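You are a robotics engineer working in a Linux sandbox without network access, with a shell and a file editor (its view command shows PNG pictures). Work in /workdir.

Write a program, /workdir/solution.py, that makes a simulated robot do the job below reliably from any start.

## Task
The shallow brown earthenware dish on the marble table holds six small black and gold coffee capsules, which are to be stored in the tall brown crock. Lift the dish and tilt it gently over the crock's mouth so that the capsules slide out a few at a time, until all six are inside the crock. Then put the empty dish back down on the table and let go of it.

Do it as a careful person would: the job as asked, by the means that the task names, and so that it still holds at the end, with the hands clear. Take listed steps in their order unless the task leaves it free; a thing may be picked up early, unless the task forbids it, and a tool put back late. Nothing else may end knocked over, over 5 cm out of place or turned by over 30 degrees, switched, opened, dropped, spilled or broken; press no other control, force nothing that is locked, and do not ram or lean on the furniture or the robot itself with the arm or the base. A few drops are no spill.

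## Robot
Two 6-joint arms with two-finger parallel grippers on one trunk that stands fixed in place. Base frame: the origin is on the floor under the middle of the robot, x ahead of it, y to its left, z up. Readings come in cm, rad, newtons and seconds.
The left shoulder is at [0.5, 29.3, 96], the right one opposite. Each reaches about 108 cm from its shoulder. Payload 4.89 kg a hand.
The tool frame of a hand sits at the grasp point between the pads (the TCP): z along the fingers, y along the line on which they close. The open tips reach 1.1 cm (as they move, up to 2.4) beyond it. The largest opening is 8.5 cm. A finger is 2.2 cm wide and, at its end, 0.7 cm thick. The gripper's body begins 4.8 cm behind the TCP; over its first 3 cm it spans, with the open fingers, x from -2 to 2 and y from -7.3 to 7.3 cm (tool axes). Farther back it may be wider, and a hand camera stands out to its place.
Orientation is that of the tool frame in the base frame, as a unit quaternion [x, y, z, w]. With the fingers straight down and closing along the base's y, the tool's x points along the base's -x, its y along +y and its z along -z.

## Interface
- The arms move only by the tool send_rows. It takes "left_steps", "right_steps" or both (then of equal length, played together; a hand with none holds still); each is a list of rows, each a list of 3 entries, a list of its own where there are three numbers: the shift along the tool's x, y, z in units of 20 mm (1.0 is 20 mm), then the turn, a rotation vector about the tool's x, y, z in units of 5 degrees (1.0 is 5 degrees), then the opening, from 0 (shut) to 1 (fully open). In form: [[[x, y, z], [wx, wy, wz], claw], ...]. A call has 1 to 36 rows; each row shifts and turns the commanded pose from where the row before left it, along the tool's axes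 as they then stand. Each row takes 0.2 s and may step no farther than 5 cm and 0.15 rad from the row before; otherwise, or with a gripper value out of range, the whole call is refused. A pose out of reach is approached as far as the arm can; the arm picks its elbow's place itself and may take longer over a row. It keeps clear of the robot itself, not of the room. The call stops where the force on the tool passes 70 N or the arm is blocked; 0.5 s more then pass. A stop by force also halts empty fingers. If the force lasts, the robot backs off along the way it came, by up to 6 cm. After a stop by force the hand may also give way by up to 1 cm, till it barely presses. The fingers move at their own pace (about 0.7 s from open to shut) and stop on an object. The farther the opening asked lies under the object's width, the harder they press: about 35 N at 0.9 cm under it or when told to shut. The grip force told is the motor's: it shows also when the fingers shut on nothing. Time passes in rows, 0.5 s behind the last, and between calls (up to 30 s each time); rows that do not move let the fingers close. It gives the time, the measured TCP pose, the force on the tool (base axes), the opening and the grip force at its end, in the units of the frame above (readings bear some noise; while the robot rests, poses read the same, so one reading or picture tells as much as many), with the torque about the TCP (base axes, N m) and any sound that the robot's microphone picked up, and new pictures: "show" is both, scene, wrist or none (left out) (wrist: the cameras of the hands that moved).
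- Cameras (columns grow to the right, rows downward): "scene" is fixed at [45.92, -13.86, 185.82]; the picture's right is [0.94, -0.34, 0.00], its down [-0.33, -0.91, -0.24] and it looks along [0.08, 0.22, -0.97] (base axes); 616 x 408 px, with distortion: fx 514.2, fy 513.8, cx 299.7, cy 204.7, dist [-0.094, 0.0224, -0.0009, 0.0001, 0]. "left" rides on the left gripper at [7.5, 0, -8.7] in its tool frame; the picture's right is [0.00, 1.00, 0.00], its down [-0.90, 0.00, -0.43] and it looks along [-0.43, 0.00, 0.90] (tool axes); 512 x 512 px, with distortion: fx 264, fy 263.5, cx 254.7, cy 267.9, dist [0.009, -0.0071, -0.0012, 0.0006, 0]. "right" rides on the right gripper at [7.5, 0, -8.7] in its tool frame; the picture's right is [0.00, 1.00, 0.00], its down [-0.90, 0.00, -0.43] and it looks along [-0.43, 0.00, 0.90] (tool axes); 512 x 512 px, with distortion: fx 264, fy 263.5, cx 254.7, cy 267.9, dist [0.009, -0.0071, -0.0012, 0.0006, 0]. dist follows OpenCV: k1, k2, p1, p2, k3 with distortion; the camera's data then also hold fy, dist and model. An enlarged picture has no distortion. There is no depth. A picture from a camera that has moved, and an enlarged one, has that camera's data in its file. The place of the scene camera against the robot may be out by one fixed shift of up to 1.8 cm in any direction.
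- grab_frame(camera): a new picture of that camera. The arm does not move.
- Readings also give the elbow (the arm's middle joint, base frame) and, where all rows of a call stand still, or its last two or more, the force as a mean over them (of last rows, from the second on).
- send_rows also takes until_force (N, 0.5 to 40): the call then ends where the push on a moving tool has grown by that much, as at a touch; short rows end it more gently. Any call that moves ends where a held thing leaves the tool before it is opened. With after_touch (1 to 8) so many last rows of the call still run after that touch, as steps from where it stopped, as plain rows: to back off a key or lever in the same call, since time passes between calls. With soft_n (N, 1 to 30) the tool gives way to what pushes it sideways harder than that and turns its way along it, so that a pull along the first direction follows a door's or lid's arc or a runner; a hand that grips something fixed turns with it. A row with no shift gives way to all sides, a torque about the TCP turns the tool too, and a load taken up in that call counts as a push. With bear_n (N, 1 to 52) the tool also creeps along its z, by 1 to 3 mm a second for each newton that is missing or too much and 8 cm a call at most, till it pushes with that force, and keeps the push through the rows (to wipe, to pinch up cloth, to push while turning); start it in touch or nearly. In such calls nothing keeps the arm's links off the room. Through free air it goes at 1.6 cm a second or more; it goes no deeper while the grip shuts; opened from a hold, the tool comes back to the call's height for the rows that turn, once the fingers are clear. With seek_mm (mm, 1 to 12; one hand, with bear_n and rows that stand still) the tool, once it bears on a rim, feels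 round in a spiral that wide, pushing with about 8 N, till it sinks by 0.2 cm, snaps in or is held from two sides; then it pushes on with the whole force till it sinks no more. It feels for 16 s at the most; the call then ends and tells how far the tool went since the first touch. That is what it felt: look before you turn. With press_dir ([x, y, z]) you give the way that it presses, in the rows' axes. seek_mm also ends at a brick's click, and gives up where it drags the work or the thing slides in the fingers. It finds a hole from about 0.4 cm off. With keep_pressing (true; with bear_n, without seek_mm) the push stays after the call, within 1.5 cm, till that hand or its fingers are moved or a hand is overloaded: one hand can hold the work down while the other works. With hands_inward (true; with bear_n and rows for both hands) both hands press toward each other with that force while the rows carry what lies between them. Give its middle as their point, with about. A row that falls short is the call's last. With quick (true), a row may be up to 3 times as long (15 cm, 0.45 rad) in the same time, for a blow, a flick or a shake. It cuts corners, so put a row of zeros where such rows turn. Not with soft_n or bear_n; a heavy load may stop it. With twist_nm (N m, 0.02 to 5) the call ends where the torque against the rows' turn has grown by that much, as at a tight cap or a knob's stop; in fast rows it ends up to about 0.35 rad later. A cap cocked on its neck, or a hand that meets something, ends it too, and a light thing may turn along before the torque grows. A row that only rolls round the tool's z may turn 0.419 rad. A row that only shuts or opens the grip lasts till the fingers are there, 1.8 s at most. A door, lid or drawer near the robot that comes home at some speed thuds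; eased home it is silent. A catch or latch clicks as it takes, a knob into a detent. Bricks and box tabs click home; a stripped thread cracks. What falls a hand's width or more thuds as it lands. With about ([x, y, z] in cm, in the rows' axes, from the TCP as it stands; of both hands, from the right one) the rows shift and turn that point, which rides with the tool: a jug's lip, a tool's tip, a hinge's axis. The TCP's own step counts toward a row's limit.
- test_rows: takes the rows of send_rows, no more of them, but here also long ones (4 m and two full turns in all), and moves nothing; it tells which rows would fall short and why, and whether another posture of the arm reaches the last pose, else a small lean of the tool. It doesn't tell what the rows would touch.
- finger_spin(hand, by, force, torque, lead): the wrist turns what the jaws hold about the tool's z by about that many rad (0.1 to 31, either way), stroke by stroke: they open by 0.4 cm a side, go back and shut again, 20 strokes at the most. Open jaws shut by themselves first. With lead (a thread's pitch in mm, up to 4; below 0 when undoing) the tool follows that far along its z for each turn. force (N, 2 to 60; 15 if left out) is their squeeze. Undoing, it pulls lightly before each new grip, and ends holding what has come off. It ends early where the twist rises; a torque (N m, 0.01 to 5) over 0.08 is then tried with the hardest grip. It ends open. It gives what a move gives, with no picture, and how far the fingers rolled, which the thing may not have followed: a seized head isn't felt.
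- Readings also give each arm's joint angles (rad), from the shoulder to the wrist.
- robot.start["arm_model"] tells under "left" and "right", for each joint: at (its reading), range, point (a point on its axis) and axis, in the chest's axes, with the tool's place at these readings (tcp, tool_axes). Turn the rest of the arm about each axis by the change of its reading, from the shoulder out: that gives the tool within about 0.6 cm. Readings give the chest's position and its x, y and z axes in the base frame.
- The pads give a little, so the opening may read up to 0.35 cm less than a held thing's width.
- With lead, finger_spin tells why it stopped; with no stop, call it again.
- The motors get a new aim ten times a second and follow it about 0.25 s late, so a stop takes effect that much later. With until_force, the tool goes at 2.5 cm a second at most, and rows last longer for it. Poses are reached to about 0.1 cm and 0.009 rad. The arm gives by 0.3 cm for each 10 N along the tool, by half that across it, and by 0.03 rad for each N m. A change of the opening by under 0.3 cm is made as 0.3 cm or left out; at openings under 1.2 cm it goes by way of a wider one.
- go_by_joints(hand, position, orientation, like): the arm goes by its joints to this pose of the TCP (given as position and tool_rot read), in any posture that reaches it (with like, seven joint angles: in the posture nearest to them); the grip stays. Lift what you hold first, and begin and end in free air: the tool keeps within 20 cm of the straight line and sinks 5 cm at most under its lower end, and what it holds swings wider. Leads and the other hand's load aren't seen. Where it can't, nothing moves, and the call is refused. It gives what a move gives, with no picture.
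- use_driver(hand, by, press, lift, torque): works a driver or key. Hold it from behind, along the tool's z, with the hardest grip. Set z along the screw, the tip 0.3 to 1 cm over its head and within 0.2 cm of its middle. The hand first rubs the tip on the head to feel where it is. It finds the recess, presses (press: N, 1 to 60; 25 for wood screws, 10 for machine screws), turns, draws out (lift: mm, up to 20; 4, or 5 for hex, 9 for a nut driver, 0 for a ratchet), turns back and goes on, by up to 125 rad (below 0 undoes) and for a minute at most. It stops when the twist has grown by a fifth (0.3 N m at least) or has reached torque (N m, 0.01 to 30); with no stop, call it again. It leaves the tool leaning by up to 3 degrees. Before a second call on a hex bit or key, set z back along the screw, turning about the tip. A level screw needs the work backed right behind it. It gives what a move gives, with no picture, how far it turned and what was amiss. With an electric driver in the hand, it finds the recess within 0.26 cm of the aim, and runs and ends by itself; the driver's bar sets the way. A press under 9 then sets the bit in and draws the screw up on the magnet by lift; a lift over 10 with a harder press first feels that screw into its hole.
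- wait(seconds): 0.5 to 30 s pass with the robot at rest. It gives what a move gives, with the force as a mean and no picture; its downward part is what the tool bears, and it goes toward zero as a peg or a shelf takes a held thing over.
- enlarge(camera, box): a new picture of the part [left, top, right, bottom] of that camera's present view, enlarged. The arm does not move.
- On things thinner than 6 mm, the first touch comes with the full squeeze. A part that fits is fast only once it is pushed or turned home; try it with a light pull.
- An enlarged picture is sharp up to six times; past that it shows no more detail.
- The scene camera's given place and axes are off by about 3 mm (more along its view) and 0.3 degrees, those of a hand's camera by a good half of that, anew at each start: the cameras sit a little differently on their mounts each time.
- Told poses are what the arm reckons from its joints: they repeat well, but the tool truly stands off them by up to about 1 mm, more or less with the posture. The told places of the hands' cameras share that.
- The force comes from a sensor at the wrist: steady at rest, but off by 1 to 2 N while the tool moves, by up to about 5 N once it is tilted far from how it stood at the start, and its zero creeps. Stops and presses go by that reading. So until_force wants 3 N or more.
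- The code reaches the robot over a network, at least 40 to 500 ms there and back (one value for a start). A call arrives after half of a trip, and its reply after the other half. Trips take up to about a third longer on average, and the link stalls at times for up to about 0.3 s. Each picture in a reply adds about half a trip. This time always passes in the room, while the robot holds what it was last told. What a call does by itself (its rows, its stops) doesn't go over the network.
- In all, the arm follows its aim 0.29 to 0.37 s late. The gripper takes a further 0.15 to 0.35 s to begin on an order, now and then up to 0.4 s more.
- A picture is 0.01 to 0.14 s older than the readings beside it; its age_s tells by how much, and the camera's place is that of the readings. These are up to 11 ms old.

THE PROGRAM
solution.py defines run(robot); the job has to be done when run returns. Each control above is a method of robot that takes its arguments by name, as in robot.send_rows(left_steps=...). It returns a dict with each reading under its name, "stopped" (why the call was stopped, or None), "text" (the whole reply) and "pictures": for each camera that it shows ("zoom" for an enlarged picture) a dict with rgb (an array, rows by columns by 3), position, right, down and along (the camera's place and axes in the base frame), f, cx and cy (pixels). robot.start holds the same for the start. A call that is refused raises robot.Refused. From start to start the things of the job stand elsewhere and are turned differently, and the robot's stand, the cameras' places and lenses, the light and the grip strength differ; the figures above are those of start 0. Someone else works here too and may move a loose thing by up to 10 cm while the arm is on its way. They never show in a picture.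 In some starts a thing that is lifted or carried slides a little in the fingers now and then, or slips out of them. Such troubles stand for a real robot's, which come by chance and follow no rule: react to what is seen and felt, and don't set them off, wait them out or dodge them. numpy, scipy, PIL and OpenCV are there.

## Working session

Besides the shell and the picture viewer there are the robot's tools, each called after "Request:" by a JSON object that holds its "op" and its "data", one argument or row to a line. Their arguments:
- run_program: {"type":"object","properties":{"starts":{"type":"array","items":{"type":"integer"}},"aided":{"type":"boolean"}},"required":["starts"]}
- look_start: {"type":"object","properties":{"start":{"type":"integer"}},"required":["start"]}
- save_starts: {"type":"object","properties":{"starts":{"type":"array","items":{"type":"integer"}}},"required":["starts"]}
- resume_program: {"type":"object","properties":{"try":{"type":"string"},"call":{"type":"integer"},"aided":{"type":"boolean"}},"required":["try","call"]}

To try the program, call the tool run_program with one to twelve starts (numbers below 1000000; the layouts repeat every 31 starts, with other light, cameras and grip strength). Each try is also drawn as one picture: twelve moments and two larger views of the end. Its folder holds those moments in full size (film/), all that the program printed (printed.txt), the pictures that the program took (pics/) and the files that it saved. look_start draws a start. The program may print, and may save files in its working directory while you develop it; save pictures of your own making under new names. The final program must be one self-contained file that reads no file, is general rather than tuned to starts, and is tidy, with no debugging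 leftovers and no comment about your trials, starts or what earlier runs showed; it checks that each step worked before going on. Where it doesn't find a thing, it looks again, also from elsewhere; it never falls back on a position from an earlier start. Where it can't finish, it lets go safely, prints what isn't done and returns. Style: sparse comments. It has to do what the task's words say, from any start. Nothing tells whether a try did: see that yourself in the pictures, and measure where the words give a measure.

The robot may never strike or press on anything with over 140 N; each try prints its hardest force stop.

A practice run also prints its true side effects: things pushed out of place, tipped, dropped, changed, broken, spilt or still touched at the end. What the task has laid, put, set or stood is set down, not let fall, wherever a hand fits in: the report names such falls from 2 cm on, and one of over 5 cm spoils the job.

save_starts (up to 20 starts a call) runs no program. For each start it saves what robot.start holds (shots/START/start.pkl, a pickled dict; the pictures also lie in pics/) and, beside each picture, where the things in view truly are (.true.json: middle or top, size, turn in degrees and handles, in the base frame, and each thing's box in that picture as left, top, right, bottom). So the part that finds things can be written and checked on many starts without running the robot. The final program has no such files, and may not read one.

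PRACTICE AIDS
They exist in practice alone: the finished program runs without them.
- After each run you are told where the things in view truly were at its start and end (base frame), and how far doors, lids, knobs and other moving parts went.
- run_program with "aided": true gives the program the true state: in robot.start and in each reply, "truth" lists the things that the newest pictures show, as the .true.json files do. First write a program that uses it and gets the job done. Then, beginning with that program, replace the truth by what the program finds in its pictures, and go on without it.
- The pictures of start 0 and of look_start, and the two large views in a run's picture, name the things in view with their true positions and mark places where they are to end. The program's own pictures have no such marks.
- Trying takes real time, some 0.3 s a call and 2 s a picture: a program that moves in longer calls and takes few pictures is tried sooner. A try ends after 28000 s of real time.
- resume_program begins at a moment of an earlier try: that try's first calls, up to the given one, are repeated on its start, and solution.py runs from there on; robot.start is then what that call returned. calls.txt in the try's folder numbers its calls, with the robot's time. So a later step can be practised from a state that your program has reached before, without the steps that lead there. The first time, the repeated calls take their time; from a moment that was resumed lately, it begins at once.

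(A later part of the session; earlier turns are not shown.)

```bash
cd /workdir; ls; ls runs; wc -l src/* dev/*; cat dev/mk.sh; cat dev/hooks.py; cat dev/truthroom.py
```

```text
dev
pics
runs
shots
solution.py
src
start0
003_start0
004_start0
005_start0
006_start0
007_start0
008_start0
008_start13
008_start16
008_start25
008_start29
008_start3
009_start0
009_start3
     118 src/a_head.py
     120 src/b_vision.py
      95 src/c_arm.py
     119 src/d_plan.py
     124 src/e_job.py
    4195 dev/a.png
      50 dev/base.py
      41 dev/hooks.py
      22 dev/kin.py
   16659 dev/m0.png
   15851 dev/m12.png
   16271 dev/m24.png
      21 dev/meas.py
       1 dev/mk.sh
       9 dev/mont.py
      15 dev/pourgeo.py
      24 dev/stereo.py
      14 dev/summ.py
     468 dev/t.py
     107 dev/t1.py
      65 dev/t2.py
      95 dev/t3.py
       9 dev/t3b.py
     121 dev/t4.py
      17 dev/t5.py
       8 dev/truthroom.py
      36 dev/vis.py
   54675 total
cd /workdir; cat src/a_head.py src/b_vision.py src/c_arm.py src/d_plan.py src/e_job.py dev/truthroom.py dev/hooks.py $@ > solution.py

import pickle
np.set_printoptions(precision=2,suppress=True,linewidth=220,legacy='1.25')
LAST={}; REC=[]
def log(*a):
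    with open('log.txt','a') as f: print(*a,file=f)
def note(job,tag,cam=None):
    r=LAST['r']; T=r.get('truth',[]); s='%5.1f %s'%(LAST.get('t',0),tag); g=lambda n:[t for t in T if n in t['name']]
    a=job.arm
    s+=' w%.2f F%s'%(a.width,a.force)
    if g('dish'):
        d=g('dish')[0]
        if job.hold is not None and ('track' in tag or 'down' in tag):
            D=job.dish(); c=D[:3,3]-2.15*D[:3,2]; sh=np.linalg.inv(job.hold)
            s+=' err%s tilt %.0f/%d'%(c-d['centre'],np.degrees(np.arccos(min(1,D[2,2]))),d['tilt'])
            s+=' inhand%s'%place(np.linalg.inv(a.tool),[d['centre']])[0].round(1)
        else: s+=' dish%s t%d err%s'%(d['centre'],d['tilt'],(job.centre-d['centre'])[:2])
    if g('crock'):
        C=np.array(g('crock')[0]['centre']); s+=' crockerr%s'%(job.mouth-C)[:2].round(1)
        if hasattr(job,'heading'):
            R=turn(UP,job.heading); P=[((np.array(t['centre'])-C-[0,0,10.1])@R,t['tilt']) for t in g('capsule')]
            inside=[p for p,t in P if np.hypot(*p[:2])<8.5 and p[2]<-5]
            s+='\n        in %d '%len(inside)+' '.join('(%.1f %.1f %.1f t%d)'%(*p,t) for p,t in P if not(np.hypot(*p[:2])<8.5 and p[2]<-5))
    log(s)
    if cam is not None: REC.append((tag,cam,a.tool.copy(),None if job.hold is None else job.hold.copy(),T,a.width))
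class Spy:
    def __init__(s,robot): s._r=robot; s.start=robot.start; s.Refused=robot.Refused; LAST['r']=robot.start
    def __getattr__(s,n):
        f=getattr(s._r,n)
        def call(**k):
            r=f(**k); LAST['t']=r.get('time',LAST.get('t',0))
            if r.get('truth'): LAST['r']=r
            if r.get('stopped'): log('   STOPPED',r['stopped'])
            for l in r['text'].split('\n'):
                if l.startswith('heard'): log('   ',l)
            return r
        return call
_run=run
def run(robot):
    try: _run(Spy(robot))
    finally: pickle.dump(REC,open('rec.pkl','wb'))
def true_cloud(T):
    d=[t for t in T if 'dish' in t['name']][0]; R=turn(UP,d['yaw']-180); c=level(d['centre']); P=[]
    for x,y,r,top in((17.2,-6.7,6.3,88),(17.2,-6.7,4.5,93),(17.2,-6.7,3,101.1),(4.5,-24.7,7,82.4),(-2.8,17.8,3.4,85.8),(14.3,12.8,4.3,82.8),(4,30.3,5.2,83),(24.5,-13.2,3.6,89.2),(29,-3,5,85)):
        for rr in np.arange(0.5,r+.01,.5)[::-1]: P.append(c+(circle(rr,50)+[x,y,top])@R.T)
    return np.vstack(P)
def true_sides(T,n=36):
    d=[t for t in T if 'dish' in t['name']][0]; a=(np.arange(n)*360/n-(d['yaw']-180)+135+180)%360-180
    return np.where(np.abs(a)<=35,0,100.)
```

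```bash
cd /workdir; cat src/a_head.py src/b_vision.py
```

```text
"""Pour the coffee capsules from the earthenware dish into the crock and put the dish back."""
import itertools

import cv2
import numpy as np
from scipy import ndimage
from scipy.spatial.transform import Rotation

UP = np.array([0.0, 0.0, 1.0])

# Sizes in cm. The dish's frame sits in the middle of its rim, z up and x towards the grip.
TABLE_Z = 74.0
DISH_R, DISH_TOP, DISH_DEPTH = 10.65, 5.0, 4.4
DISH_PROFILE = np.array([(0, -4.4), (7.5, -4.4), (10.0, -2.5), (10.75, -0.2), (10.6, 0), (0, 0)])
MOUTH_R, MOUTH_OUTER_R, CROCK_R, CROCK_TOP = 6.9, 7.4, 9.0, 20.3

# The fingers reach past the bend of the wall, which gives a three-point hold.
GRIP_POINT = np.array([9.9, 0.0, -1.5])
GRIP_LEAN = 36
GRIP_OPENING = 0.28

LIP_BACK = 2.0
POUR_GAP = 1.2
FULL_TILT = 105
CARRY_GAP = 3.0

CAMERA_AT = np.array([7.5, 0.0, -8.7])
CAMERA_AXES = np.array([[0, -0.9026, -0.4304], [1, 0, 0], [0, -0.4304, 0.9026]])


class Trouble(Exception):
    pass


# ---------------------------------------------------------------- geometry

def unit(v):
    v = np.asarray(v, float)
    return v / np.linalg.norm(v, axis=-1, keepdims=True)


def level(v):
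    return np.asarray(v, float) * [1, 1, 0]


def turn(axis, degrees):
    return Rotation.from_rotvec(np.multiply.outer(np.radians(degrees), axis)).as_matrix()


def pose(position=(0, 0, 0), axes=np.eye(3)):
    position, axes = np.asarray(position, float), np.asarray(axes, float)
    out = np.zeros(np.broadcast_shapes(position.shape[:-1], axes.shape[:-2]) + (4, 4))
    out[..., :3, :3], out[..., :3, 3], out[..., 3, 3] = axes, position, 1
    return out


def place(frame, points):
    return np.asarray(points, float) @ np.swapaxes(frame[..., :3, :3], -1, -2) + frame[..., None, :3, 3]


def between(a, b, share):
    spin = Rotation.from_matrix(b[..., :3, :3] @ np.swapaxes(a[..., :3, :3], -1, -2)).as_rotvec()
    return pose(a[..., :3, 3] * (1 - share) + b[..., :3, 3] * share,
                Rotation.from_rotvec(spin * share).as_matrix() @ a[..., :3, :3])


def apart(a, b):
    return np.linalg.norm(a[:3, 3] - b[:3, 3]), Rotation.from_matrix(a[:3, :3].T @ b[:3, :3]).magnitude()


def circle(radius, count):
    t = np.linspace(0, 2 * np.pi, count, endpoint=False)
    return np.stack([radius * np.cos(t), radius * np.sin(t), 0 * t], 1)


def gap_to_dish(points):
    q = np.stack([np.hypot(points[..., 0], points[..., 1]), points[..., 2]], -1)[..., None, :] - DISH_PROFILE[:-1]
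    edge = np.diff(DISH_PROFILE, axis=0)
    along = np.clip((q * edge).sum(-1) / (edge * edge).sum(-1), 0, 1)
    gap = np.linalg.norm(q - along[..., None] * edge, axis=-1).min(-1)
    inside = (edge[:, 0] * q[..., 1] - edge[:, 1] * q[..., 0] > 0).all(-1)
    return np.where(inside, -gap, gap)


def lip_height(tilt):
    """The lowest height of the pouring lip over the mouth at which the dish stays clear of the crock."""
    mouth = np.vstack([circle(MOUTH_R, 60), circle(MOUTH_OUTER_R, 60)])
    axes, heights = turn([0, 1, 0], tilt), np.arange(9, -3, -0.05)
    centres = np.outer(heights, UP) - [LIP_BACK, 0, 0] - axes[:, 0] * DISH_R
    clear = gap_to_dish((mouth - centres[:, None]) @ axes).min(1) >= POUR_GAP
    return heights[np.argmin(clear) - 1]


LIP_TILTS = np.arange(0, 131, 10)
LIP_HEIGHTS = np.array([lip_height(t) for t in LIP_TILTS]) + (CARRY_GAP - POUR_GAP) * np.clip(1 - LIP_TILTS / 40, 0, 1)


def pouring(mouth, heading, lip, tilt):
    """The dish's pose when it pours towards `heading` over the rim point that lies `lip` degrees from the grip."""
    at = pose([-LIP_BACK, 0, np.interp(tilt, LIP_TILTS, LIP_HEIGHTS)], turn([0, 1, 0], tilt))
    return pose(mouth, turn(UP, heading)) @ at @ pose([-DISH_R, 0, 0], turn(UP, -np.asarray(lip)))


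def grip_frame(side, slant):
    """The tool in the dish's frame; `side` puts the camera left or right, `slant` swings the hand along the rim."""
    upright = np.array([[0, side, 0], [side, 0, 0], [0, 0, -1]], float)
    return pose(GRIP_POINT, turn([0, 1, 0], GRIP_LEAN) @ upright @ turn([0, 1, 0], slant))


def camera_pose(eye, target, above_centre=18):
    """A tool pose that shows the target above the fingers in the hand camera's picture."""
    sight = unit(np.asarray(target) - eye)
    right = unit(np.cross(UP, sight + [0.15, 0, 0]))
    right = unit(right - sight * (right @ sight))
    along = turn(right, -above_centre) @ sight
    axes = Rotation.from_matrix(np.column_stack([right, np.cross(along, right), along]) @ CAMERA_AXES.T).as_matrix()
    return pose(eye - axes @ CAMERA_AT, axes)


# ---------------------------------------------------------------- vision

def project(cam, points):
    d = np.asarray(points, float) - cam['position']
    depth = d @ cam['along']
    depth = np.where(depth > 1, depth, np.nan)
    x, y = d @ cam['right'] / depth, d @ cam['down'] / depth
    k1, k2, p1, p2, k3 = cam['dist'] if cam.get('dist') is not None else (0,) * 5
    r2 = x * x + y * y
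    k = np.where(r2 < 2.5, 1 + r2 * (k1 + r2 * (k2 + r2 * k3)), np.nan)
    u = x * k + 2 * p1 * x * y + p2 * (r2 + 2 * x * x)
    v = y * k + p1 * (r2 + 2 * y * y) + 2 * p2 * x * y
    return np.nan_to_num(np.stack([cam['cx'] + cam['f'] * u, cam['cy'] + cam.get('fy', cam['f']) * v], -1), nan=-1e4)


def sample(image, uv):
    uv = uv.astype(np.float32)
    return cv2.remap(image, uv[..., 0], uv[..., 1], cv2.INTER_LINEAR,
                     borderMode=cv2.BORDER_CONSTANT, borderValue=(np.nan,) * 4)


def blur(image, sigma):
    return cv2.GaussianBlur(image.astype(np.float32), (0, 0), sigma)


def tone(cam, sigma=0.8):
    """Log brightness per colour, NaN where the camera's own fingers are."""
    image = np.log(blur(cam['rgb'], sigma) + 20)
    if 'fingers' in cam:
        image[cam['fingers']] = np.nan
    return image


def finger_mask(cam, width):
    d, top = 11 * width, 281 + 0.24 * width ** 2
    half = np.array([(d - 6, 428), (d - 6, top), (d + 24, top), (d + 50, top + 45), (d + 110, top + 55),
                     (260, top + 140 - 4 * width), (260, 520)])
    outline = np.vstack([half, half[::-1] * [-1, 1]]) + [cam['cx'], 0]
    return cv2.fillPoly(np.zeros(cam['rgb'].shape[:2], np.uint8), [outline.astype(np.int32)], 1) > 0


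def find_round(cam, kind, around, span):
    """The best place for the dish's rim or the crock's mouth within `span` of `around`, and its score."""
    cell, radius = 0.35, DISH_R if kind == 'dish' else MOUTH_R
    s = np.arange(-span - radius - 2, span + radius + 2, cell)
    grid = around + np.stack([*np.meshgrid(s, s), np.zeros((len(s), len(s)))], -1)
    top = sample(tone(cam), project(cam, grid))
    slope = np.gradient(top, axis=1) + 1j * np.gradient(top, axis=0)
    edges = np.nan_to_num((slope * slope).mean(-1))
    edges /= np.abs(edges) + 0.06 ** 2
    k = np.arange(-int(radius / cell) - 6, int(radius / cell) + 7) * cell
    offset = k[None] + 1j * k[:, None]
    r = np.abs(offset) + 1e-6

    def band(at, width):
        weights = np.exp(-((r - at) / width) ** 2)
        return weights / weights.sum()

    def total(image, kernel):
        return cv2.filter2D(np.nan_to_num(image).astype(np.float32), -1, kernel.astype(np.float32),
                            borderType=cv2.BORDER_CONSTANT)

    def mean(image, kernel):
        return total(image, kernel) / np.maximum(total(np.isfinite(grey), kernel), 0.3)

    grey = top.mean(-1)
    brown = np.clip(np.minimum(top[..., 0] - top[..., 2], 2 * (top[..., 0] - top[..., 1])) / 0.2, 0, 1)
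    if kind == 'dish':
        # The inner ring is taken off so that the rings of a woven mat do not count.
        ring = band(radius, 0.35) - 0.5 * band(radius - 1.7, 0.6)
        spots = mean(grey, band(0, 4)) - grey > 0.5
        looks = mean(brown, band(8.5, 1.2)) ** 2 * (0.6 + 0.4 * np.clip(mean(spots, band(3, 4)) / 0.04, 0, 1))
    else:
        ring = band(radius, 0.35)
        darker = np.clip((mean(grey, band(7.8, 0.5)) - mean(grey, band(5.8, 0.6))) / 0.6, 0, 1)
        looks = darker * np.clip(mean(brown, band(8, 0.6)) * 1.4 - 0.2, 0, 1)
    ring = ring * (offset / r) ** 2
    score = (total(edges.real, ring.real) + total(edges.imag, ring.imag)) * looks
    score[np.linalg.norm(grid - around, axis=-1) > span] = 0
    best = np.unravel_index(score.argmax(), score.shape)
    return grid[best], float(score[best])


def fit_rim(cams, frame, radius, spread, pivot=(0, 0, 0), inward=False):
    """Shifts and turns a circle's frame, by about `spread` (cm, degrees), till it lies on edges in the pictures."""
    rng = np.random.default_rng(0)
    ring, spread, pivot = circle(radius, 120), np.asarray(spread, float), np.asarray(pivot, float)

    def moved(x):
        axes = Rotation.from_rotvec(x[..., 3:], degrees=True).as_matrix()
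        return frame @ pose(x[..., :3] + pivot - axes @ pivot, axes)

    def support(x, slopes):
        points, score = place(moved(x), ring), 0
        for cam, (gx, gy) in zip(cams, slopes):
            uv = project(cam, points)
            t = np.roll(uv, -1, 1) - np.roll(uv, 1, 1)
            t /= np.linalg.norm(t, axis=-1, keepdims=True) + 1e-9
            dx, dy = sample(gx, uv), sample(gy, uv)
            across = dx * t[..., 1:] - dy * t[..., :1]
            if inward:
                across = np.maximum(across * np.sign(((uv - uv.mean(1, keepdims=True)) * t[..., ::-1] * [1, -1]).sum(-1, keepdims=True)), 0)
            along = dx * t[..., :1] + dy * t[..., 1:]
            e = np.maximum(np.linalg.norm(across, axis=-1) - np.linalg.norm(along, axis=-1), 0)
            score = score + np.nan_to_num(e / (e + 0.05), nan=0.2).mean(1)
        return score / len(cams)

    x, cloud = np.zeros(6), rng.normal(size=(1500, 6)) * spread
    for sigma in (2.5, 1.5, 0.9):
        slopes = [np.gradient(tone(cam, sigma) * sigma, axis=(1, 0)) for cam in cams]
        for _ in range(4):
            score = support(cloud, slopes) - 0.004 * ((cloud / (spread + 1e-9)) ** 2).sum(1)
            elite = cloud[np.argsort(-score)[:30]]
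            x = elite[:8].mean(0)
            step = (elite[rng.integers(30, size=500)] - elite[rng.integers(30, size=500)]) * 0.5
            cloud = elite[rng.integers(30, size=500)] + step + rng.normal(size=(500, 6)) * spread * 0.02 * sigma
            cloud[:30] = elite
    return moved(x), float(support(x[None], slopes)[0])
```

```bash
cd /workdir; cat src/c_arm.py src/d_plan.py
```

```text
# ---------------------------------------------------------------- arms

class Arm:
    # Spheres round the nearly shut gripper and its camera: x, y, z in the tool frame, and radius.
    HAND = np.array([(0, 0, -1.5, 2.0), (0, 3.6, -6, 2.2), (0, -3.6, -6, 2.2), (0, 0, -7.5, 3.5), (0, 0, -11, 4.2),
                     (7.8, 0, -9.5, 2.4), (0, 0, -15, 4.3), (0, 0, -20, 4.3), (0, 0, -25, 5.0)])

    def __init__(self, robot, name):
        self.robot, self.name, self.claw = robot, name, 1.0
        model = robot.start['arm_model'][name]
        chest = pose(robot.start['chest position'], np.transpose(robot.start['chest axes']))
        self.used = [i for i, axis in enumerate(model['axis']) if np.linalg.norm(axis) > 0.5]
        self.zero, self.limits = np.array(model['at'])[self.used], np.array(model['range'])[self.used]
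        self.points = place(chest, np.array(model['point'])[self.used])
        self.axes = unit(np.array(model['axis'])[self.used]) @ chest[:3, :3].T
        self.tool_zero = chest @ pose(model['tcp'], np.transpose(model['tool_axes']))
        self.base = self.points[0]
        self.read(robot.start)

    def read(self, reply):
        def get(key):
            return np.array(reply[f'{self.name}_{key}'], float)
        self.tool = pose(get('position'), Rotation.from_quat(get('tool_rot')).as_matrix())
        self.joints, self.force, self.width = get('joint angles')[self.used], get('wrist_force'), float(get('grip_width'))

    def forward(self, joints):
        frame, points, axes = pose(np.zeros((len(joints), 3))), [], []
        for j in range(6):
            points.append(place(frame, self.points[j:j + 1])[:, 0])
            axes.append(frame[:, :3, :3] @ self.axes[j])
            spin = turn(self.axes[j], np.degrees(joints[:, j] - self.zero[j]))
            frame = frame @ pose(self.points[j] - spin @ self.points[j], spin)
        return frame @ self.tool_zero, np.stack(points, 1), np.stack(axes, 1)

    def inverse(self, joints, goal):
        """Joint angles for a batch of poses, the miss in cm, and the distance from a singular posture."""
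        for last in (False, False, False, False, True):
            tool, points, axes = self.forward(joints)
            miss = np.hstack([(goal - tool)[:, :3, 3] / 30,
                              Rotation.from_matrix(goal[:, :3, :3] @ tool[:, :3, :3].transpose(0, 2, 1)).as_rotvec()])
            jac = np.concatenate([np.cross(axes, tool[:, None, :3, 3] - points) / 30, axes], 2)
            square = jac @ jac.transpose(0, 2, 1) + 1e-4 * np.eye(6)
            if last:
                return joints, 30 * np.linalg.norm(miss, axis=1), np.sqrt(np.linalg.eigvalsh(square)[:, 0])
            step = np.linalg.solve(square, jac @ miss[..., None])[..., 0]
            joints = joints + step / np.maximum(1, np.abs(step).max(1, keepdims=True) / 0.5)

    def spheres(self, joints):
        """Spheres (x, y, z, radius) round the hand, the wrist and the two long links."""
        tool, p, axes = self.forward(joints)
        centre = place(tool, [(0, 0, -24.2)])[:, 0]
        elbow = p[:, 2] + axes[:, 2] * ((p[:, 3] - p[:, 2]) * axes[:, 2]).sum(1, keepdims=True)

        def rod(a, b, shares, radius):
            return np.stack([np.column_stack([a + (b - a) * s, np.full(len(a), radius)]) for s in shares], 1)
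        hand = np.concatenate([place(tool, self.HAND[:, :3]), np.tile(self.HAND[:, 3:], (len(joints), 1, 1))], 2)
        wrist = np.concatenate([rod(p[:, 3], p[:, 4], (-0.15, 0.5, 1), 4.6), rod(p[:, 4], centre, (-0.2, 0.5), 4.6)], 1)
        links = np.concatenate([rod(elbow, p[:, 3], np.linspace(0, 0.85, 7), 4.5),
                                rod(p[:, 1], p[:, 2], np.linspace(0, 1, 7), 5.8)], 1)
        return hand, wrist, links

    def rows(self, poses):
        steps = [np.linalg.inv(a) @ b for a, b in zip([self.tool] + list(poses), poses)]
        return [[(s[:3, 3] / 2).tolist(), (Rotation.from_matrix(s[:3, :3]).as_rotvec(degrees=True) / 5).tolist(),
                 self.claw] for s in steps]

    def follow(self, way, step=3.0, swing=0.1, **options):
        """Moves through the poses in rows of at most `step` cm and `swing` rad; tells whether it got to the end."""
        poses = []
        for a, b in zip([self.tool] + list(way), way):
            shift, spin = apart(a, b)
            count = max(1, int(np.ceil(max(shift / step, spin / swing) - 0.15)))
            poses += [between(a, b, k / count) for k in range(1, count + 1)]
        calls = -(-len(poses) // 36)
        for part in np.array_split(np.array(poses), calls):
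            reply = self.robot.send_rows(**{f'{self.name}_steps': self.rows(part)}, **options)
            self.read(reply)
            shift, spin = apart(self.tool, part[-1])
            if reply['stopped'] or shift > 0.7 or spin > 0.05:
                return False
        return True

    def set_claw(self, claw):
        self.claw = claw
        self.read(self.robot.send_rows(**{f'{self.name}_steps': [[[0, 0, 0], [0, 0, 0], claw]] * 6}))

    def rest(self, seconds=0.5):
        self.read(self.robot.wait(seconds=seconds))

    def picture(self):
        cam = dict(self.robot.grab_frame(camera=self.name)['pictures'][self.name])
        cam['fingers'] = finger_mask(cam, self.width)
        return cam


# ---------------------------------------------------------------- planning

class Room:
    """Distances to the things on the table, each seen point standing for a post down to the table."""
    ORIGIN, SHAPE = np.array([0, -100, TABLE_Z]), (150, 200, 56)

    def __init__(self, points):
        tops = np.zeros(self.SHAPE[:2])
        cells = np.round(points - self.ORIGIN).astype(int)
        cells = cells[((cells[:, :2] >= 0) & (cells[:, :2] < self.SHAPE[:2])).all(1)]
        np.maximum.at(tops, (cells[:, 0], cells[:, 1]), cells[:, 2])
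        solid = (np.arange(self.SHAPE[2]) <= tops[..., None]) & (tops[..., None] > 0)
        self.field = ndimage.distance_transform_edt(~solid) if solid.any() else np.full(self.SHAPE, 99.0)

    def gap(self, spheres):
        at = np.moveaxis(spheres[..., :3] - self.ORIGIN, -1, 0)
        return (ndimage.map_coordinates(self.field, at, order=1, mode='nearest') - spheres[..., 3]).min(-1)


def gap_to_crock(spheres, mouth):
    d = spheres[..., :3] - mouth
    radius = np.interp(d[..., 2], [-6, 0], [CROCK_R, MOUTH_OUTER_R + 0.5])
    out = np.maximum(np.hypot(d[..., 0], d[..., 1]) - radius, 0)
    return (np.hypot(out, np.maximum(d[..., 2], 0)) - spheres[..., 3]).min(-1)


def gap_between(a, b):
    return (np.linalg.norm(a[:, :, None, :3] - b[:, None, :, :3], axis=-1)
            - a[:, :, None, 3] - b[:, None, :, 3]).min((1, 2))


def short_of(value, wanted, least):
    """No cost above `wanted`, a cost of 1 at `least`, and a prohibitive one below that."""
    return np.clip((wanted - value) / (wanted - least), 0, None) ** 2 + 100 * (value < least)


def judge(arm, joints, way, room, mouth, holds=None):
    """Follows a batch of tool paths with the arm's model; gives the last joint angles and each path's cost."""
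    worst = np.zeros((7, len(joints)))
    alive = np.arange(len(joints))
    joints = joints.copy()
    for tools in way:
        q, miss, ease = arm.inverse(joints[alive], tools[alive])
        hand, wrist, links = arm.spheres(q)
        limbs = np.concatenate([wrist, links], 1)
        near, load = np.concatenate([hand, wrist], 1), hand[:, :6]
        if holds is not None:
            rim = place(tools[alive] @ np.linalg.inv(holds[alive]), circle(DISH_R - 2, 8) - 2 * UP)
            load = np.concatenate([load, np.concatenate([rim, np.full(rim.shape[:2] + (1,), 2.5)], 2)], 1)
        margin = np.minimum(q - arm.limits[:, 0], arm.limits[:, 1] - q).min(1)
        lowest = (limbs[..., 2] - limbs[..., 3] + 99 * (limbs[..., 0] < 35)).min(1) - TABLE_Z
        costs = [100 * (miss > 0.5) + 3 * short_of(ease, 0.25, 0.05) + 2 * short_of(margin, 0.35, 0.08),
                 6 * short_of(np.minimum(room.gap(hand), gap_to_crock(hand, mouth)), 4.5, 0.5),
                 6 * short_of(np.minimum(room.gap(limbs), gap_to_crock(limbs, mouth)), 10, 2),
                 3 * short_of(lowest, 30, 4),
                 3 * short_of(np.minimum(gap_between(load, links), gap_between(wrist[:, 2:], links[:, 7:])), 7, 1.5),
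                 3 * short_of((near[..., 0] - near[..., 3]).min(1), 24, 12),
                 6 * short_of(room.gap(load[:, 6:]), 4, -3) if holds is not None else 0 * miss]
        worst[:, alive] = np.maximum(worst[:, alive], costs)
        joints[alive] = q
        alive = alive[worst[:, alive].max(0) < 100]
        if not len(alive):
            break
    return joints, worst.sum(0)


def carry_height(mouth):
    return mouth[2] + LIP_HEIGHTS[0]


def raised(dish, mouth):
    """The dish lifted to carrying height, drawn a little towards the hand and the crock, where there is room."""
    drift = unit(level(dish[..., :3, 0]) + unit(level(mouth - dish[..., :3, 3])))
    return pose(level(dish[..., :3, 3] + 2 * drift) + UP * carry_height(mouth), dish[..., :3, :3])


def backed(tool, distance, rise=0.0):
    return pose(rise * UP) @ tool @ pose([0, 0, -distance])


def judge_pours(arm, joints, start, holds, room, mouth):
    """The best way to pour for each of a batch of holds: its cost, heading and lip."""
    lips, swings = np.array(list(itertools.product(LIPS, range(-135, 136, 15)))).T
    which = np.repeat(np.arange(len(joints)), len(lips))
    lips, swings, start, holds = np.tile(lips, len(joints)), np.tile(swings, len(joints)), start[which], holds[which]
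    headings = np.degrees(np.arctan2(start[:, 1, 0], start[:, 0, 0])) + swings + lips
    way = [between(start, pouring(mouth, headings, lips, 0), s) for s in (0.25, 0.5, 0.75)]
    way += [pouring(mouth, headings, lips, tilt) for tilt in np.linspace(0, FULL_TILT + 7, 7)]
    cost = judge(arm, joints[which], [dish @ holds for dish in way], room, mouth, holds)[1]
    cost = (cost + 0.3 * (swings / 90) ** 2 + LIP_WEIGHT * ((lips - 180) / 90) ** 2).reshape(len(joints), -1)
    best = np.arange(len(joints)) * cost.shape[1] + cost.argmin(1)
    return cost.min(1), headings[best], lips[best]


def plan_grip(arms, centre, mouth, room, sides_cost):
    """The arm, the dish's frame and the grip with which the whole job goes best."""
    options = np.array(list(itertools.product(range(len(sides_cost)), (-1, 1), SLANTS)))
    options = options[sides_cost[options[:, 0]] < 100]
    dishes = pose(centre, turn(UP, options[:, 0] * 360 / len(sides_cost)))
    holds = np.array([grip_frame(side, slant) for _, side, slant in options])
    grips, found = dishes @ holds, []
    for arm in arms:
        joints, hover = np.tile(arm.joints, (len(options), 1)), backed(grips, 8, 18)
        joints, cost = judge(arm, joints, [between(arm.tool, hover, s) for s in (0.2, 0.4, 0.6, 0.8)], room, mouth)
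        cost = 100 * (cost >= 100) + sides_cost[options[:, 0]] + 0.5 * (options[:, 2] / 20) ** 2
        way = [hover, backed(grips, 8), grips, pose(10 * UP) @ grips, raised(dishes, mouth) @ holds]
        joints, more = judge(arm, joints, way, room, mouth)
        cost = cost + more
        few = np.array([i for i in np.argsort(cost)[:20] if cost[i] < 100], int)
        if len(few):
            pours = judge_pours(arm, joints[few], raised(dishes[few], mouth), holds[few], room, mouth)
            found += [(cost[i] + c, arm, dishes[i], holds[i], (options[i], cost[i], c, h, lip)) for i, c, h, lip in zip(few, *pours)]
    return sorted((f for f in found if f[0] < 100), key=lambda f: f[0])


LIPS = range(90, 271, 30)
SLANTS = (-20, 0, 20)
LIP_WEIGHT = 1.5
```

```bash
cd /workdir; cat src/e_job.py; cat runs/009_start0/log.txt; cat dev/stereo.py
```

```text
# ---------------------------------------------------------------- the job

class Job:
    def __init__(self, robot):
        self.robot = robot
        self.arms = [Arm(robot, 'left'), Arm(robot, 'right')]
        self.arm = self.hold = None

    def move(self, way, **options):
        if not self.arm.follow(way, **options):
            raise Trouble('the arm was stopped on its way')

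    def park(self, arm):
        out = np.sign(arm.base[1])
        arm.follow([pose([32, out * 58, 128], turn([0, 1, 0], 180))], step=4)

    def survey(self):
        middle = 0.6 * self.centre + 0.4 * self.mouth
        self.arm = min(self.arms, key=lambda a: np.linalg.norm(a.base - middle))
        self.park(self.other())
        ahead = unit(unit(level(middle - self.arm.base)) + [1, 0, 0])
        aside = np.cross(UP, ahead) * np.sign(self.arm.base[1])
        eye = level(middle - 20 * ahead) + 130 * UP
        eye -= ahead * max(0, np.linalg.norm(level(eye - self.arm.base)) - 64)
        views = []
        for offset in (-4 * ahead + 7 * aside, -4 * ahead - 7 * aside, 6 * ahead):
            self.move([camera_pose(eye + offset, level(middle) + 80 * UP)], step=4)
            views.append(self.arm.picture())
        self.views = views
        self.centre = self.locate(views[-1], 'dish', self.centre, 14)
        self.mouth = self.locate(views[-1], 'crock', self.mouth, 14)
        note(self, 'survey')

    def locate(self, cam, kind, around, span):
        rough, score = find_round(cam, kind, around, span)
        frame, support = fit_rim([cam], pose(rough), DISH_R if kind == 'dish' else MOUTH_R,
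                                 [0.4, 0.4, 0, 0, 0, 0], inward=kind == 'crock')
        log('locate', kind, np.round(frame[:3, 3], 2), round(score, 2), round(support, 2))
        return frame[:3, 3]

    def other(self):
        return self.arms[self.arms[0] is self.arm]

    def dish(self):
        return self.arm.tool @ np.linalg.inv(self.hold)

    def track(self):
        cam = self.arm.picture()
        frame, support = fit_rim([cam], self.dish(), DISH_R, [0.2, 0, 0.25, 3, 3, 4], GRIP_POINT)
        self.hold = np.linalg.inv(frame) @ self.arm.tool
        note(self, 'track %.2f' % support, cam)
        return cam

    def take(self):
        self.room = Room(true_cloud(self.robot.start['truth']))
        plans = plan_grip(self.arms, self.centre, self.mouth, self.room, true_sides(self.robot.start['truth']))
        _, arm, self.home, self.hold, info = plans[0]
        log('plan', arm.name, info)
        if arm is not self.arm:
            self.park(self.arm)
            self.arm = arm
        arm.claw = GRIP_OPENING
        self.move([backed(self.home @ self.hold, 8, 18), backed(self.home @ self.hold, 8)])
        self.home[:3, 3] = self.centre = self.locate(arm.picture(), 'dish', self.centre, 12)
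        grip = self.home @ self.hold
        note(self, 'pre')
        self.move([backed(grip, 5)], step=1.5)
        self.move([grip], step=0.5, until_force=6)
        self.unloaded = arm.force
        arm.set_claw(0.0)
        note(self, 'shut')
        self.move([backed(grip, 0, 3)], step=0.5)
        self.track()

    def pour(self):
        arm = self.arm
        start = raised(self.home, self.mouth)
        self.move([start @ self.hold], step=1.2, swing=0.03)
        self.track()
        cost, heading, lip = (v[0] for v in judge_pours(arm, arm.joints[None], start[None], self.hold[None], self.room, self.mouth))
        self.heading = heading
        log('pour', cost, heading, lip)
        self.move([between(start, pouring(self.mouth, heading, lip, 0), s) @ self.hold for s in np.linspace(0.1, 1, 10)], step=1.5, swing=0.06)
        self.track()
        tilt = 0
        for goal in (20, 35, 45, 55, 62, 69, 76, 83, 90, 97, FULL_TILT):
            way = [pouring(self.mouth, heading, lip, t) @ self.hold for t in np.arange(tilt + 1, goal + 1)]
            self.move(way, until_force=4)
            tilt = goal
            log('tilt', tilt)
            self.track()
        self.move([pouring(self.mouth, heading, lip, t) @ self.hold for t in np.linspace(tilt, 0, 36)])
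        self.track()
        self.move([between(pouring(self.mouth, heading, lip, 0), start, s) @ self.hold for s in np.linspace(0.1, 1, 10)], step=2, swing=0.08)

    def put_back(self):
        arm = self.arm
        self.track()
        self.move([backed(self.home @ self.hold, 0, 2)], step=1.5, swing=0.03)
        self.track()
        arm.follow([backed(self.home @ self.hold, 0, -0.8)], step=0.25, until_force=4)
        note(self, 'down')
        arm.set_claw(GRIP_OPENING)
        self.move([backed(arm.tool, 7)], step=0.8)
        self.move([backed(arm.tool, 0, 22)])
        note(self, 'end')

    def do(self):
        scene = self.robot.start['pictures']['scene']
        self.centre = find_round(scene, 'dish', np.array([70, 0, TABLE_Z + DISH_TOP]), 60)[0]
        self.mouth = find_round(scene, 'crock', np.array([70, 0, TABLE_Z + CROCK_TOP]), 60)[0]
        self.survey()
        self.take()
        self.pour()
        self.put_back()


def run(robot):
    job = Job(robot)
    try:
        job.do()
    except Trouble as trouble:
        print('Not done:', trouble)
locate dish [77.63 -6.98 79.  ] 0.55 0.67
locate crock [56.96  7.8  94.3 ] 0.72 0.82
  9.0 survey w8.51 F[-0.4  0.3  0.6] dish[78.1, -6.8, 76.9] t0 err[-0.47 -0.18] crockerr[-0.  -0.1]
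plan right (array([22,  1,  0]), 1.395249008314705, 0.3367475163858893, -50.0, 180)
locate dish [77.77 -6.94 79.  ] 0.37 0.48
 17.2 pre w2.43 F[ 0.8 -0.1 -0.7] dish[78.1, -6.8, 76.9] t0 err[-0.33 -0.14] crockerr[-0.  -0.1]
 24.2 shut w0.96 F[ 0.6 -0.3  0.3] dish[78.3, -7.6, 77.3] t3 err[-0.53  0.66] crockerr[-0.  -0.1]
 26.2 track 0.47 w0.96 F[ 0.5 -0.4 -6.2] err[-0.1  -0.02 -0.13] tilt 4/4 inhand[ 0.8 -7.9  5.9] crockerr[-0.  -0.1]
 30.9 track 0.49 w0.96 F[ 0.7 -0.3 -6.4] err[-0.12 -0.03 -0.12] tilt 0/0 inhand[ 0.7 -7.9  6. ] crockerr[-0.  -0.1]
pour 0.3189589334564707 -50.0 180
 39.4 track 0.42 w0.77 F[ 0.   0.3 -4.1] err[-0.21  0.23 -0.05] tilt 4/5 inhand[ 0.7 -8.3  6. ] crockerr[-0.  -0.1]
        in 0 (-9.9 -5.3 5.2 t5) (-14.3 -5.0 4.8 t5) (-6.9 -2.6 5.6 t5) (-15.3 2.4 5.0 t5) (-9.5 3.0 5.5 t5) (-12.2 -0.2 5.2 t5)
tilt 20
 44.6 track 0.44 w0.77 F[-0.2  0.5 -4.5] err[-0.16  0.09 -0.14] tilt 19/18 inhand[ 0.6 -8.3  5.9] crockerr[-0.  -0.1]
        in 0 (-10.3 -5.3 5.7 t18) (-14.5 -5.0 7.1 t18) (-7.4 -2.6 4.7 t18) (-15.5 2.4 7.3 t18) (-9.8 2.9 5.4 t18) (-12.5 -0.2 6.4 t18)
tilt 35
 48.8 track 0.45 w0.77 F[-0.4 -0.2 -4.6] err[-0.2   0.08 -0.07] tilt 35/35 inhand[ 0.6 -8.3  5.9] crockerr[-0.  -0.1]
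        in 0 (-9.6 -5.0 5.6 t35) (-12.6 -4.9 7.7 t35) (-7.5 -2.4 4.3 t35) (-8.7 4.7 5.1 t35) (-7.2 1.6 4.0 t35) (-9.9 -0.1 5.8 t35)
tilt 45
 52.0 track 0.44 w0.77 F[ 0.1  0.  -5. ] err[-0.11  0.06 -0.07] tilt 45/44 inhand[ 0.6 -8.2  5.9] crockerr[-0.  -0.1]
        in 0 (-8.9 -5.2 5.8 t44) (-11.5 -5.0 8.3 t44) (-7.2 -2.6 4.1 t44) (-8.1 4.6 5.1 t44) (-6.8 1.5 3.8 t44) (-9.1 -0.2 6.1 t44)
tilt 55
 55.3 track 0.42 w0.77 F[ 0.3  0.3 -5.6] err[-0.25  0.05 -0.07] tilt 56/55 inhand[ 0.6 -8.3  5.9] crockerr[-0.  -0.1]
        in 0 (-7.1 -3.5 4.6 t55) (-8.2 -5.8 6.9 t69) (-4.6 -1.3 2.7 t124) (-7.6 4.6 5.4 t55) (-6.4 1.6 3.9 t59) (-6.2 -0.3 5.6 t95)
tilt 62
 57.9 track 0.42 w0.77 F[ 0.4 -0.6 -6.1] err[-0.11 -0.01 -0.1 ] tilt 61/61 inhand[ 0.6 -8.3  6. ] crockerr[-0.  -0.1]
        in 0 (-6.6 -3.2 4.7 t61) (-3.4 -3.7 3.5 t133) (-4.3 -1.1 2.7 t130) (-7.0 4.7 5.7 t61) (-6.0 1.7 4.0 t66) (-5.5 -0.1 5.8 t102)
tilt 69
 60.5 track 0.42 w0.77 F[ 0.6 -0.1 -6.1] err[-0.13  0.   -0.22] tilt 69/69 inhand[ 0.6 -8.2  5.9] crockerr[-0.  -0.1]
        in 0 (-6.1 -3.2 5.0 t69) (-3.1 -3.8 3.4 t132) (-4.3 -1.1 2.7 t138) (-6.5 4.7 6.0 t69) (-5.8 1.7 4.3 t74) (-4.9 -0.1 5.9 t110)
    heard: thud
tilt 76
 63.1 track 0.41 w0.77 F[ 1.  -0.2 -6.3] err[-0.15  0.08 -0.22] tilt 76/76 inhand[ 0.6 -8.2  5.9] crockerr[-0.  -0.1]
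        in 1 (-4.1 -0.6 3.1 t127) (-0.2 -1.2 0.8 t110) (-2.3 1.8 2.3 t105) (1.9 1.8 -4.8 t153) (2.8 -2.6 0.1 t170)
    heard: thud, thud, thud, thud
tilt 83
 65.8 track 0.41 w0.77 F[ 0.8 -0.5 -5.9] err[-0.25  0.06 -0.22] tilt 83/83 inhand[ 0.6 -8.3  5.9] crockerr[-0.  -0.1]
        in 6 
tilt 90
 68.4 track 0.41 w0.77 F[ 1.5 -0.4 -6.2] err[-0.29  0.07 -0.22] tilt 90/90 inhand[ 0.6 -8.3  5.9] crockerr[-0.  -0.1]
        in 6 
tilt 97
 71.1 track 0.42 w0.77 F[ 2.  -0.9 -7. ] err[-0.24  0.05 -0.25] tilt 97/97 inhand[ 0.6 -8.2  5.9] crockerr[-0.  -0.1]
        in 6 
tilt 105
 74.0 track 0.43 w0.77 F[ 2.  -1.1 -7.3] err[-0.47  0.06 -0.08] tilt 104/105 inhand[ 0.6 -8.3  5.9] crockerr[-0.  -0.1]
        in 6 
 83.3 track 0.45 w0.77 F[ 0.1  0.6 -3.4] err[ 0.1 -0.3 -0.4] tilt 1/2 inhand[ 0.7 -8.3  5.9] crockerr[-0.  -0.1]
        in 6 
 91.0 track 0.34 w0.64 F[ 0.2 -0.1 -5.1] err[-0.06  0.08 -0.16] tilt 3/4 inhand[ 0.8 -8.7  5.7] crockerr[-0.  -0.1]
        in 6 
 95.2 track 0.38 w0.64 F[ 0.4 -0.2 -4.6] err[-0.15  0.01 -0.28] tilt 0/1 inhand[ 0.8 -8.8  5.7] crockerr[-0.  -0.1]
        in 6 
   STOPPED stopped in row 11 (right hand): the force on the tool changed by as much as was asked; the commanded pose now lies on the row's line, as far along as the tool got
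 98.7 down w0.61 F[ 0.8  0.4 -2.5] err[-0.1  -0.06 -0.17] tilt 0/0 inhand[ 0.7 -8.7  5.8] crockerr[-0.  -0.1]
        in 6 
106.9 end w2.40 F[ 0.5 -0.1 -0.7] dish[77.9, -6.9, 76.9] t0 err[-0.13 -0.04] crockerr[-0.  -0.1]
        in 6 
def standing_things(views,table):
    ref=views[0]; h,w=ref['rgb'].shape[:2]
    def detail(cam):
        t=tone(cam,0.7); return t-cv2.GaussianBlur(t,(0,0),4)
    imgs=[detail(v) for v in views]
    u,v=np.meshgrid(np.arange(w),np.arange(HAND_FREE_ROWS))
    xy=cv2.undistortPoints(np.stack([u,v],-1).reshape(-1,1,2).astype(np.float32),np.array([[ref['f'],0,ref['cx']],[0,ref['fy'],ref['cy']],[0,0,1]]),np.array(ref['dist'],float)).reshape(-1,w,2)
    ray=xy[...,:1]*ref['right']+xy[...,1:]*ref['down']+ref['along']; ray=ray/-np.minimum(ray[...,2:],-0.2)
    above=ref['position'][2]-table
    levels=above-1/np.linspace(1/(above+80),1/(above-31),90)
    base=imgs[0][:HAND_FREE_ROWS]; box=lambda a:cv2.GaussianBlur(a,(0,0),2.5)
    energy=box((base*base).sum(-1)); cost=[]
    for z in levels:
        pts=ref['position']+ray*(above-z); c=[]
        for cam,img in zip(views[1:],imgs[1:]):
            o=sample(img[:HAND_FREE_ROWS],project(cam,pts))
            c.append(np.nan_to_num(box(((base-o)**2).sum(-1))/(energy+box((o*o).sum(-1))+0.002),nan=1))
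        cost.append(np.max(c,0))
    cost=np.array(cost); best=cost.argmin(0); low=cost.min(0); z=levels[best]
    flat=cost[levels<1.5].min(0)
    sure=(z>2.5)&(low<0.3)&(flat>low+0.2)&(energy>0.003)
    pts=ref['position']+ray*(above-z)[...,None]
    return pts[sure],z,sure
HAND_FREE_ROWS=300
```

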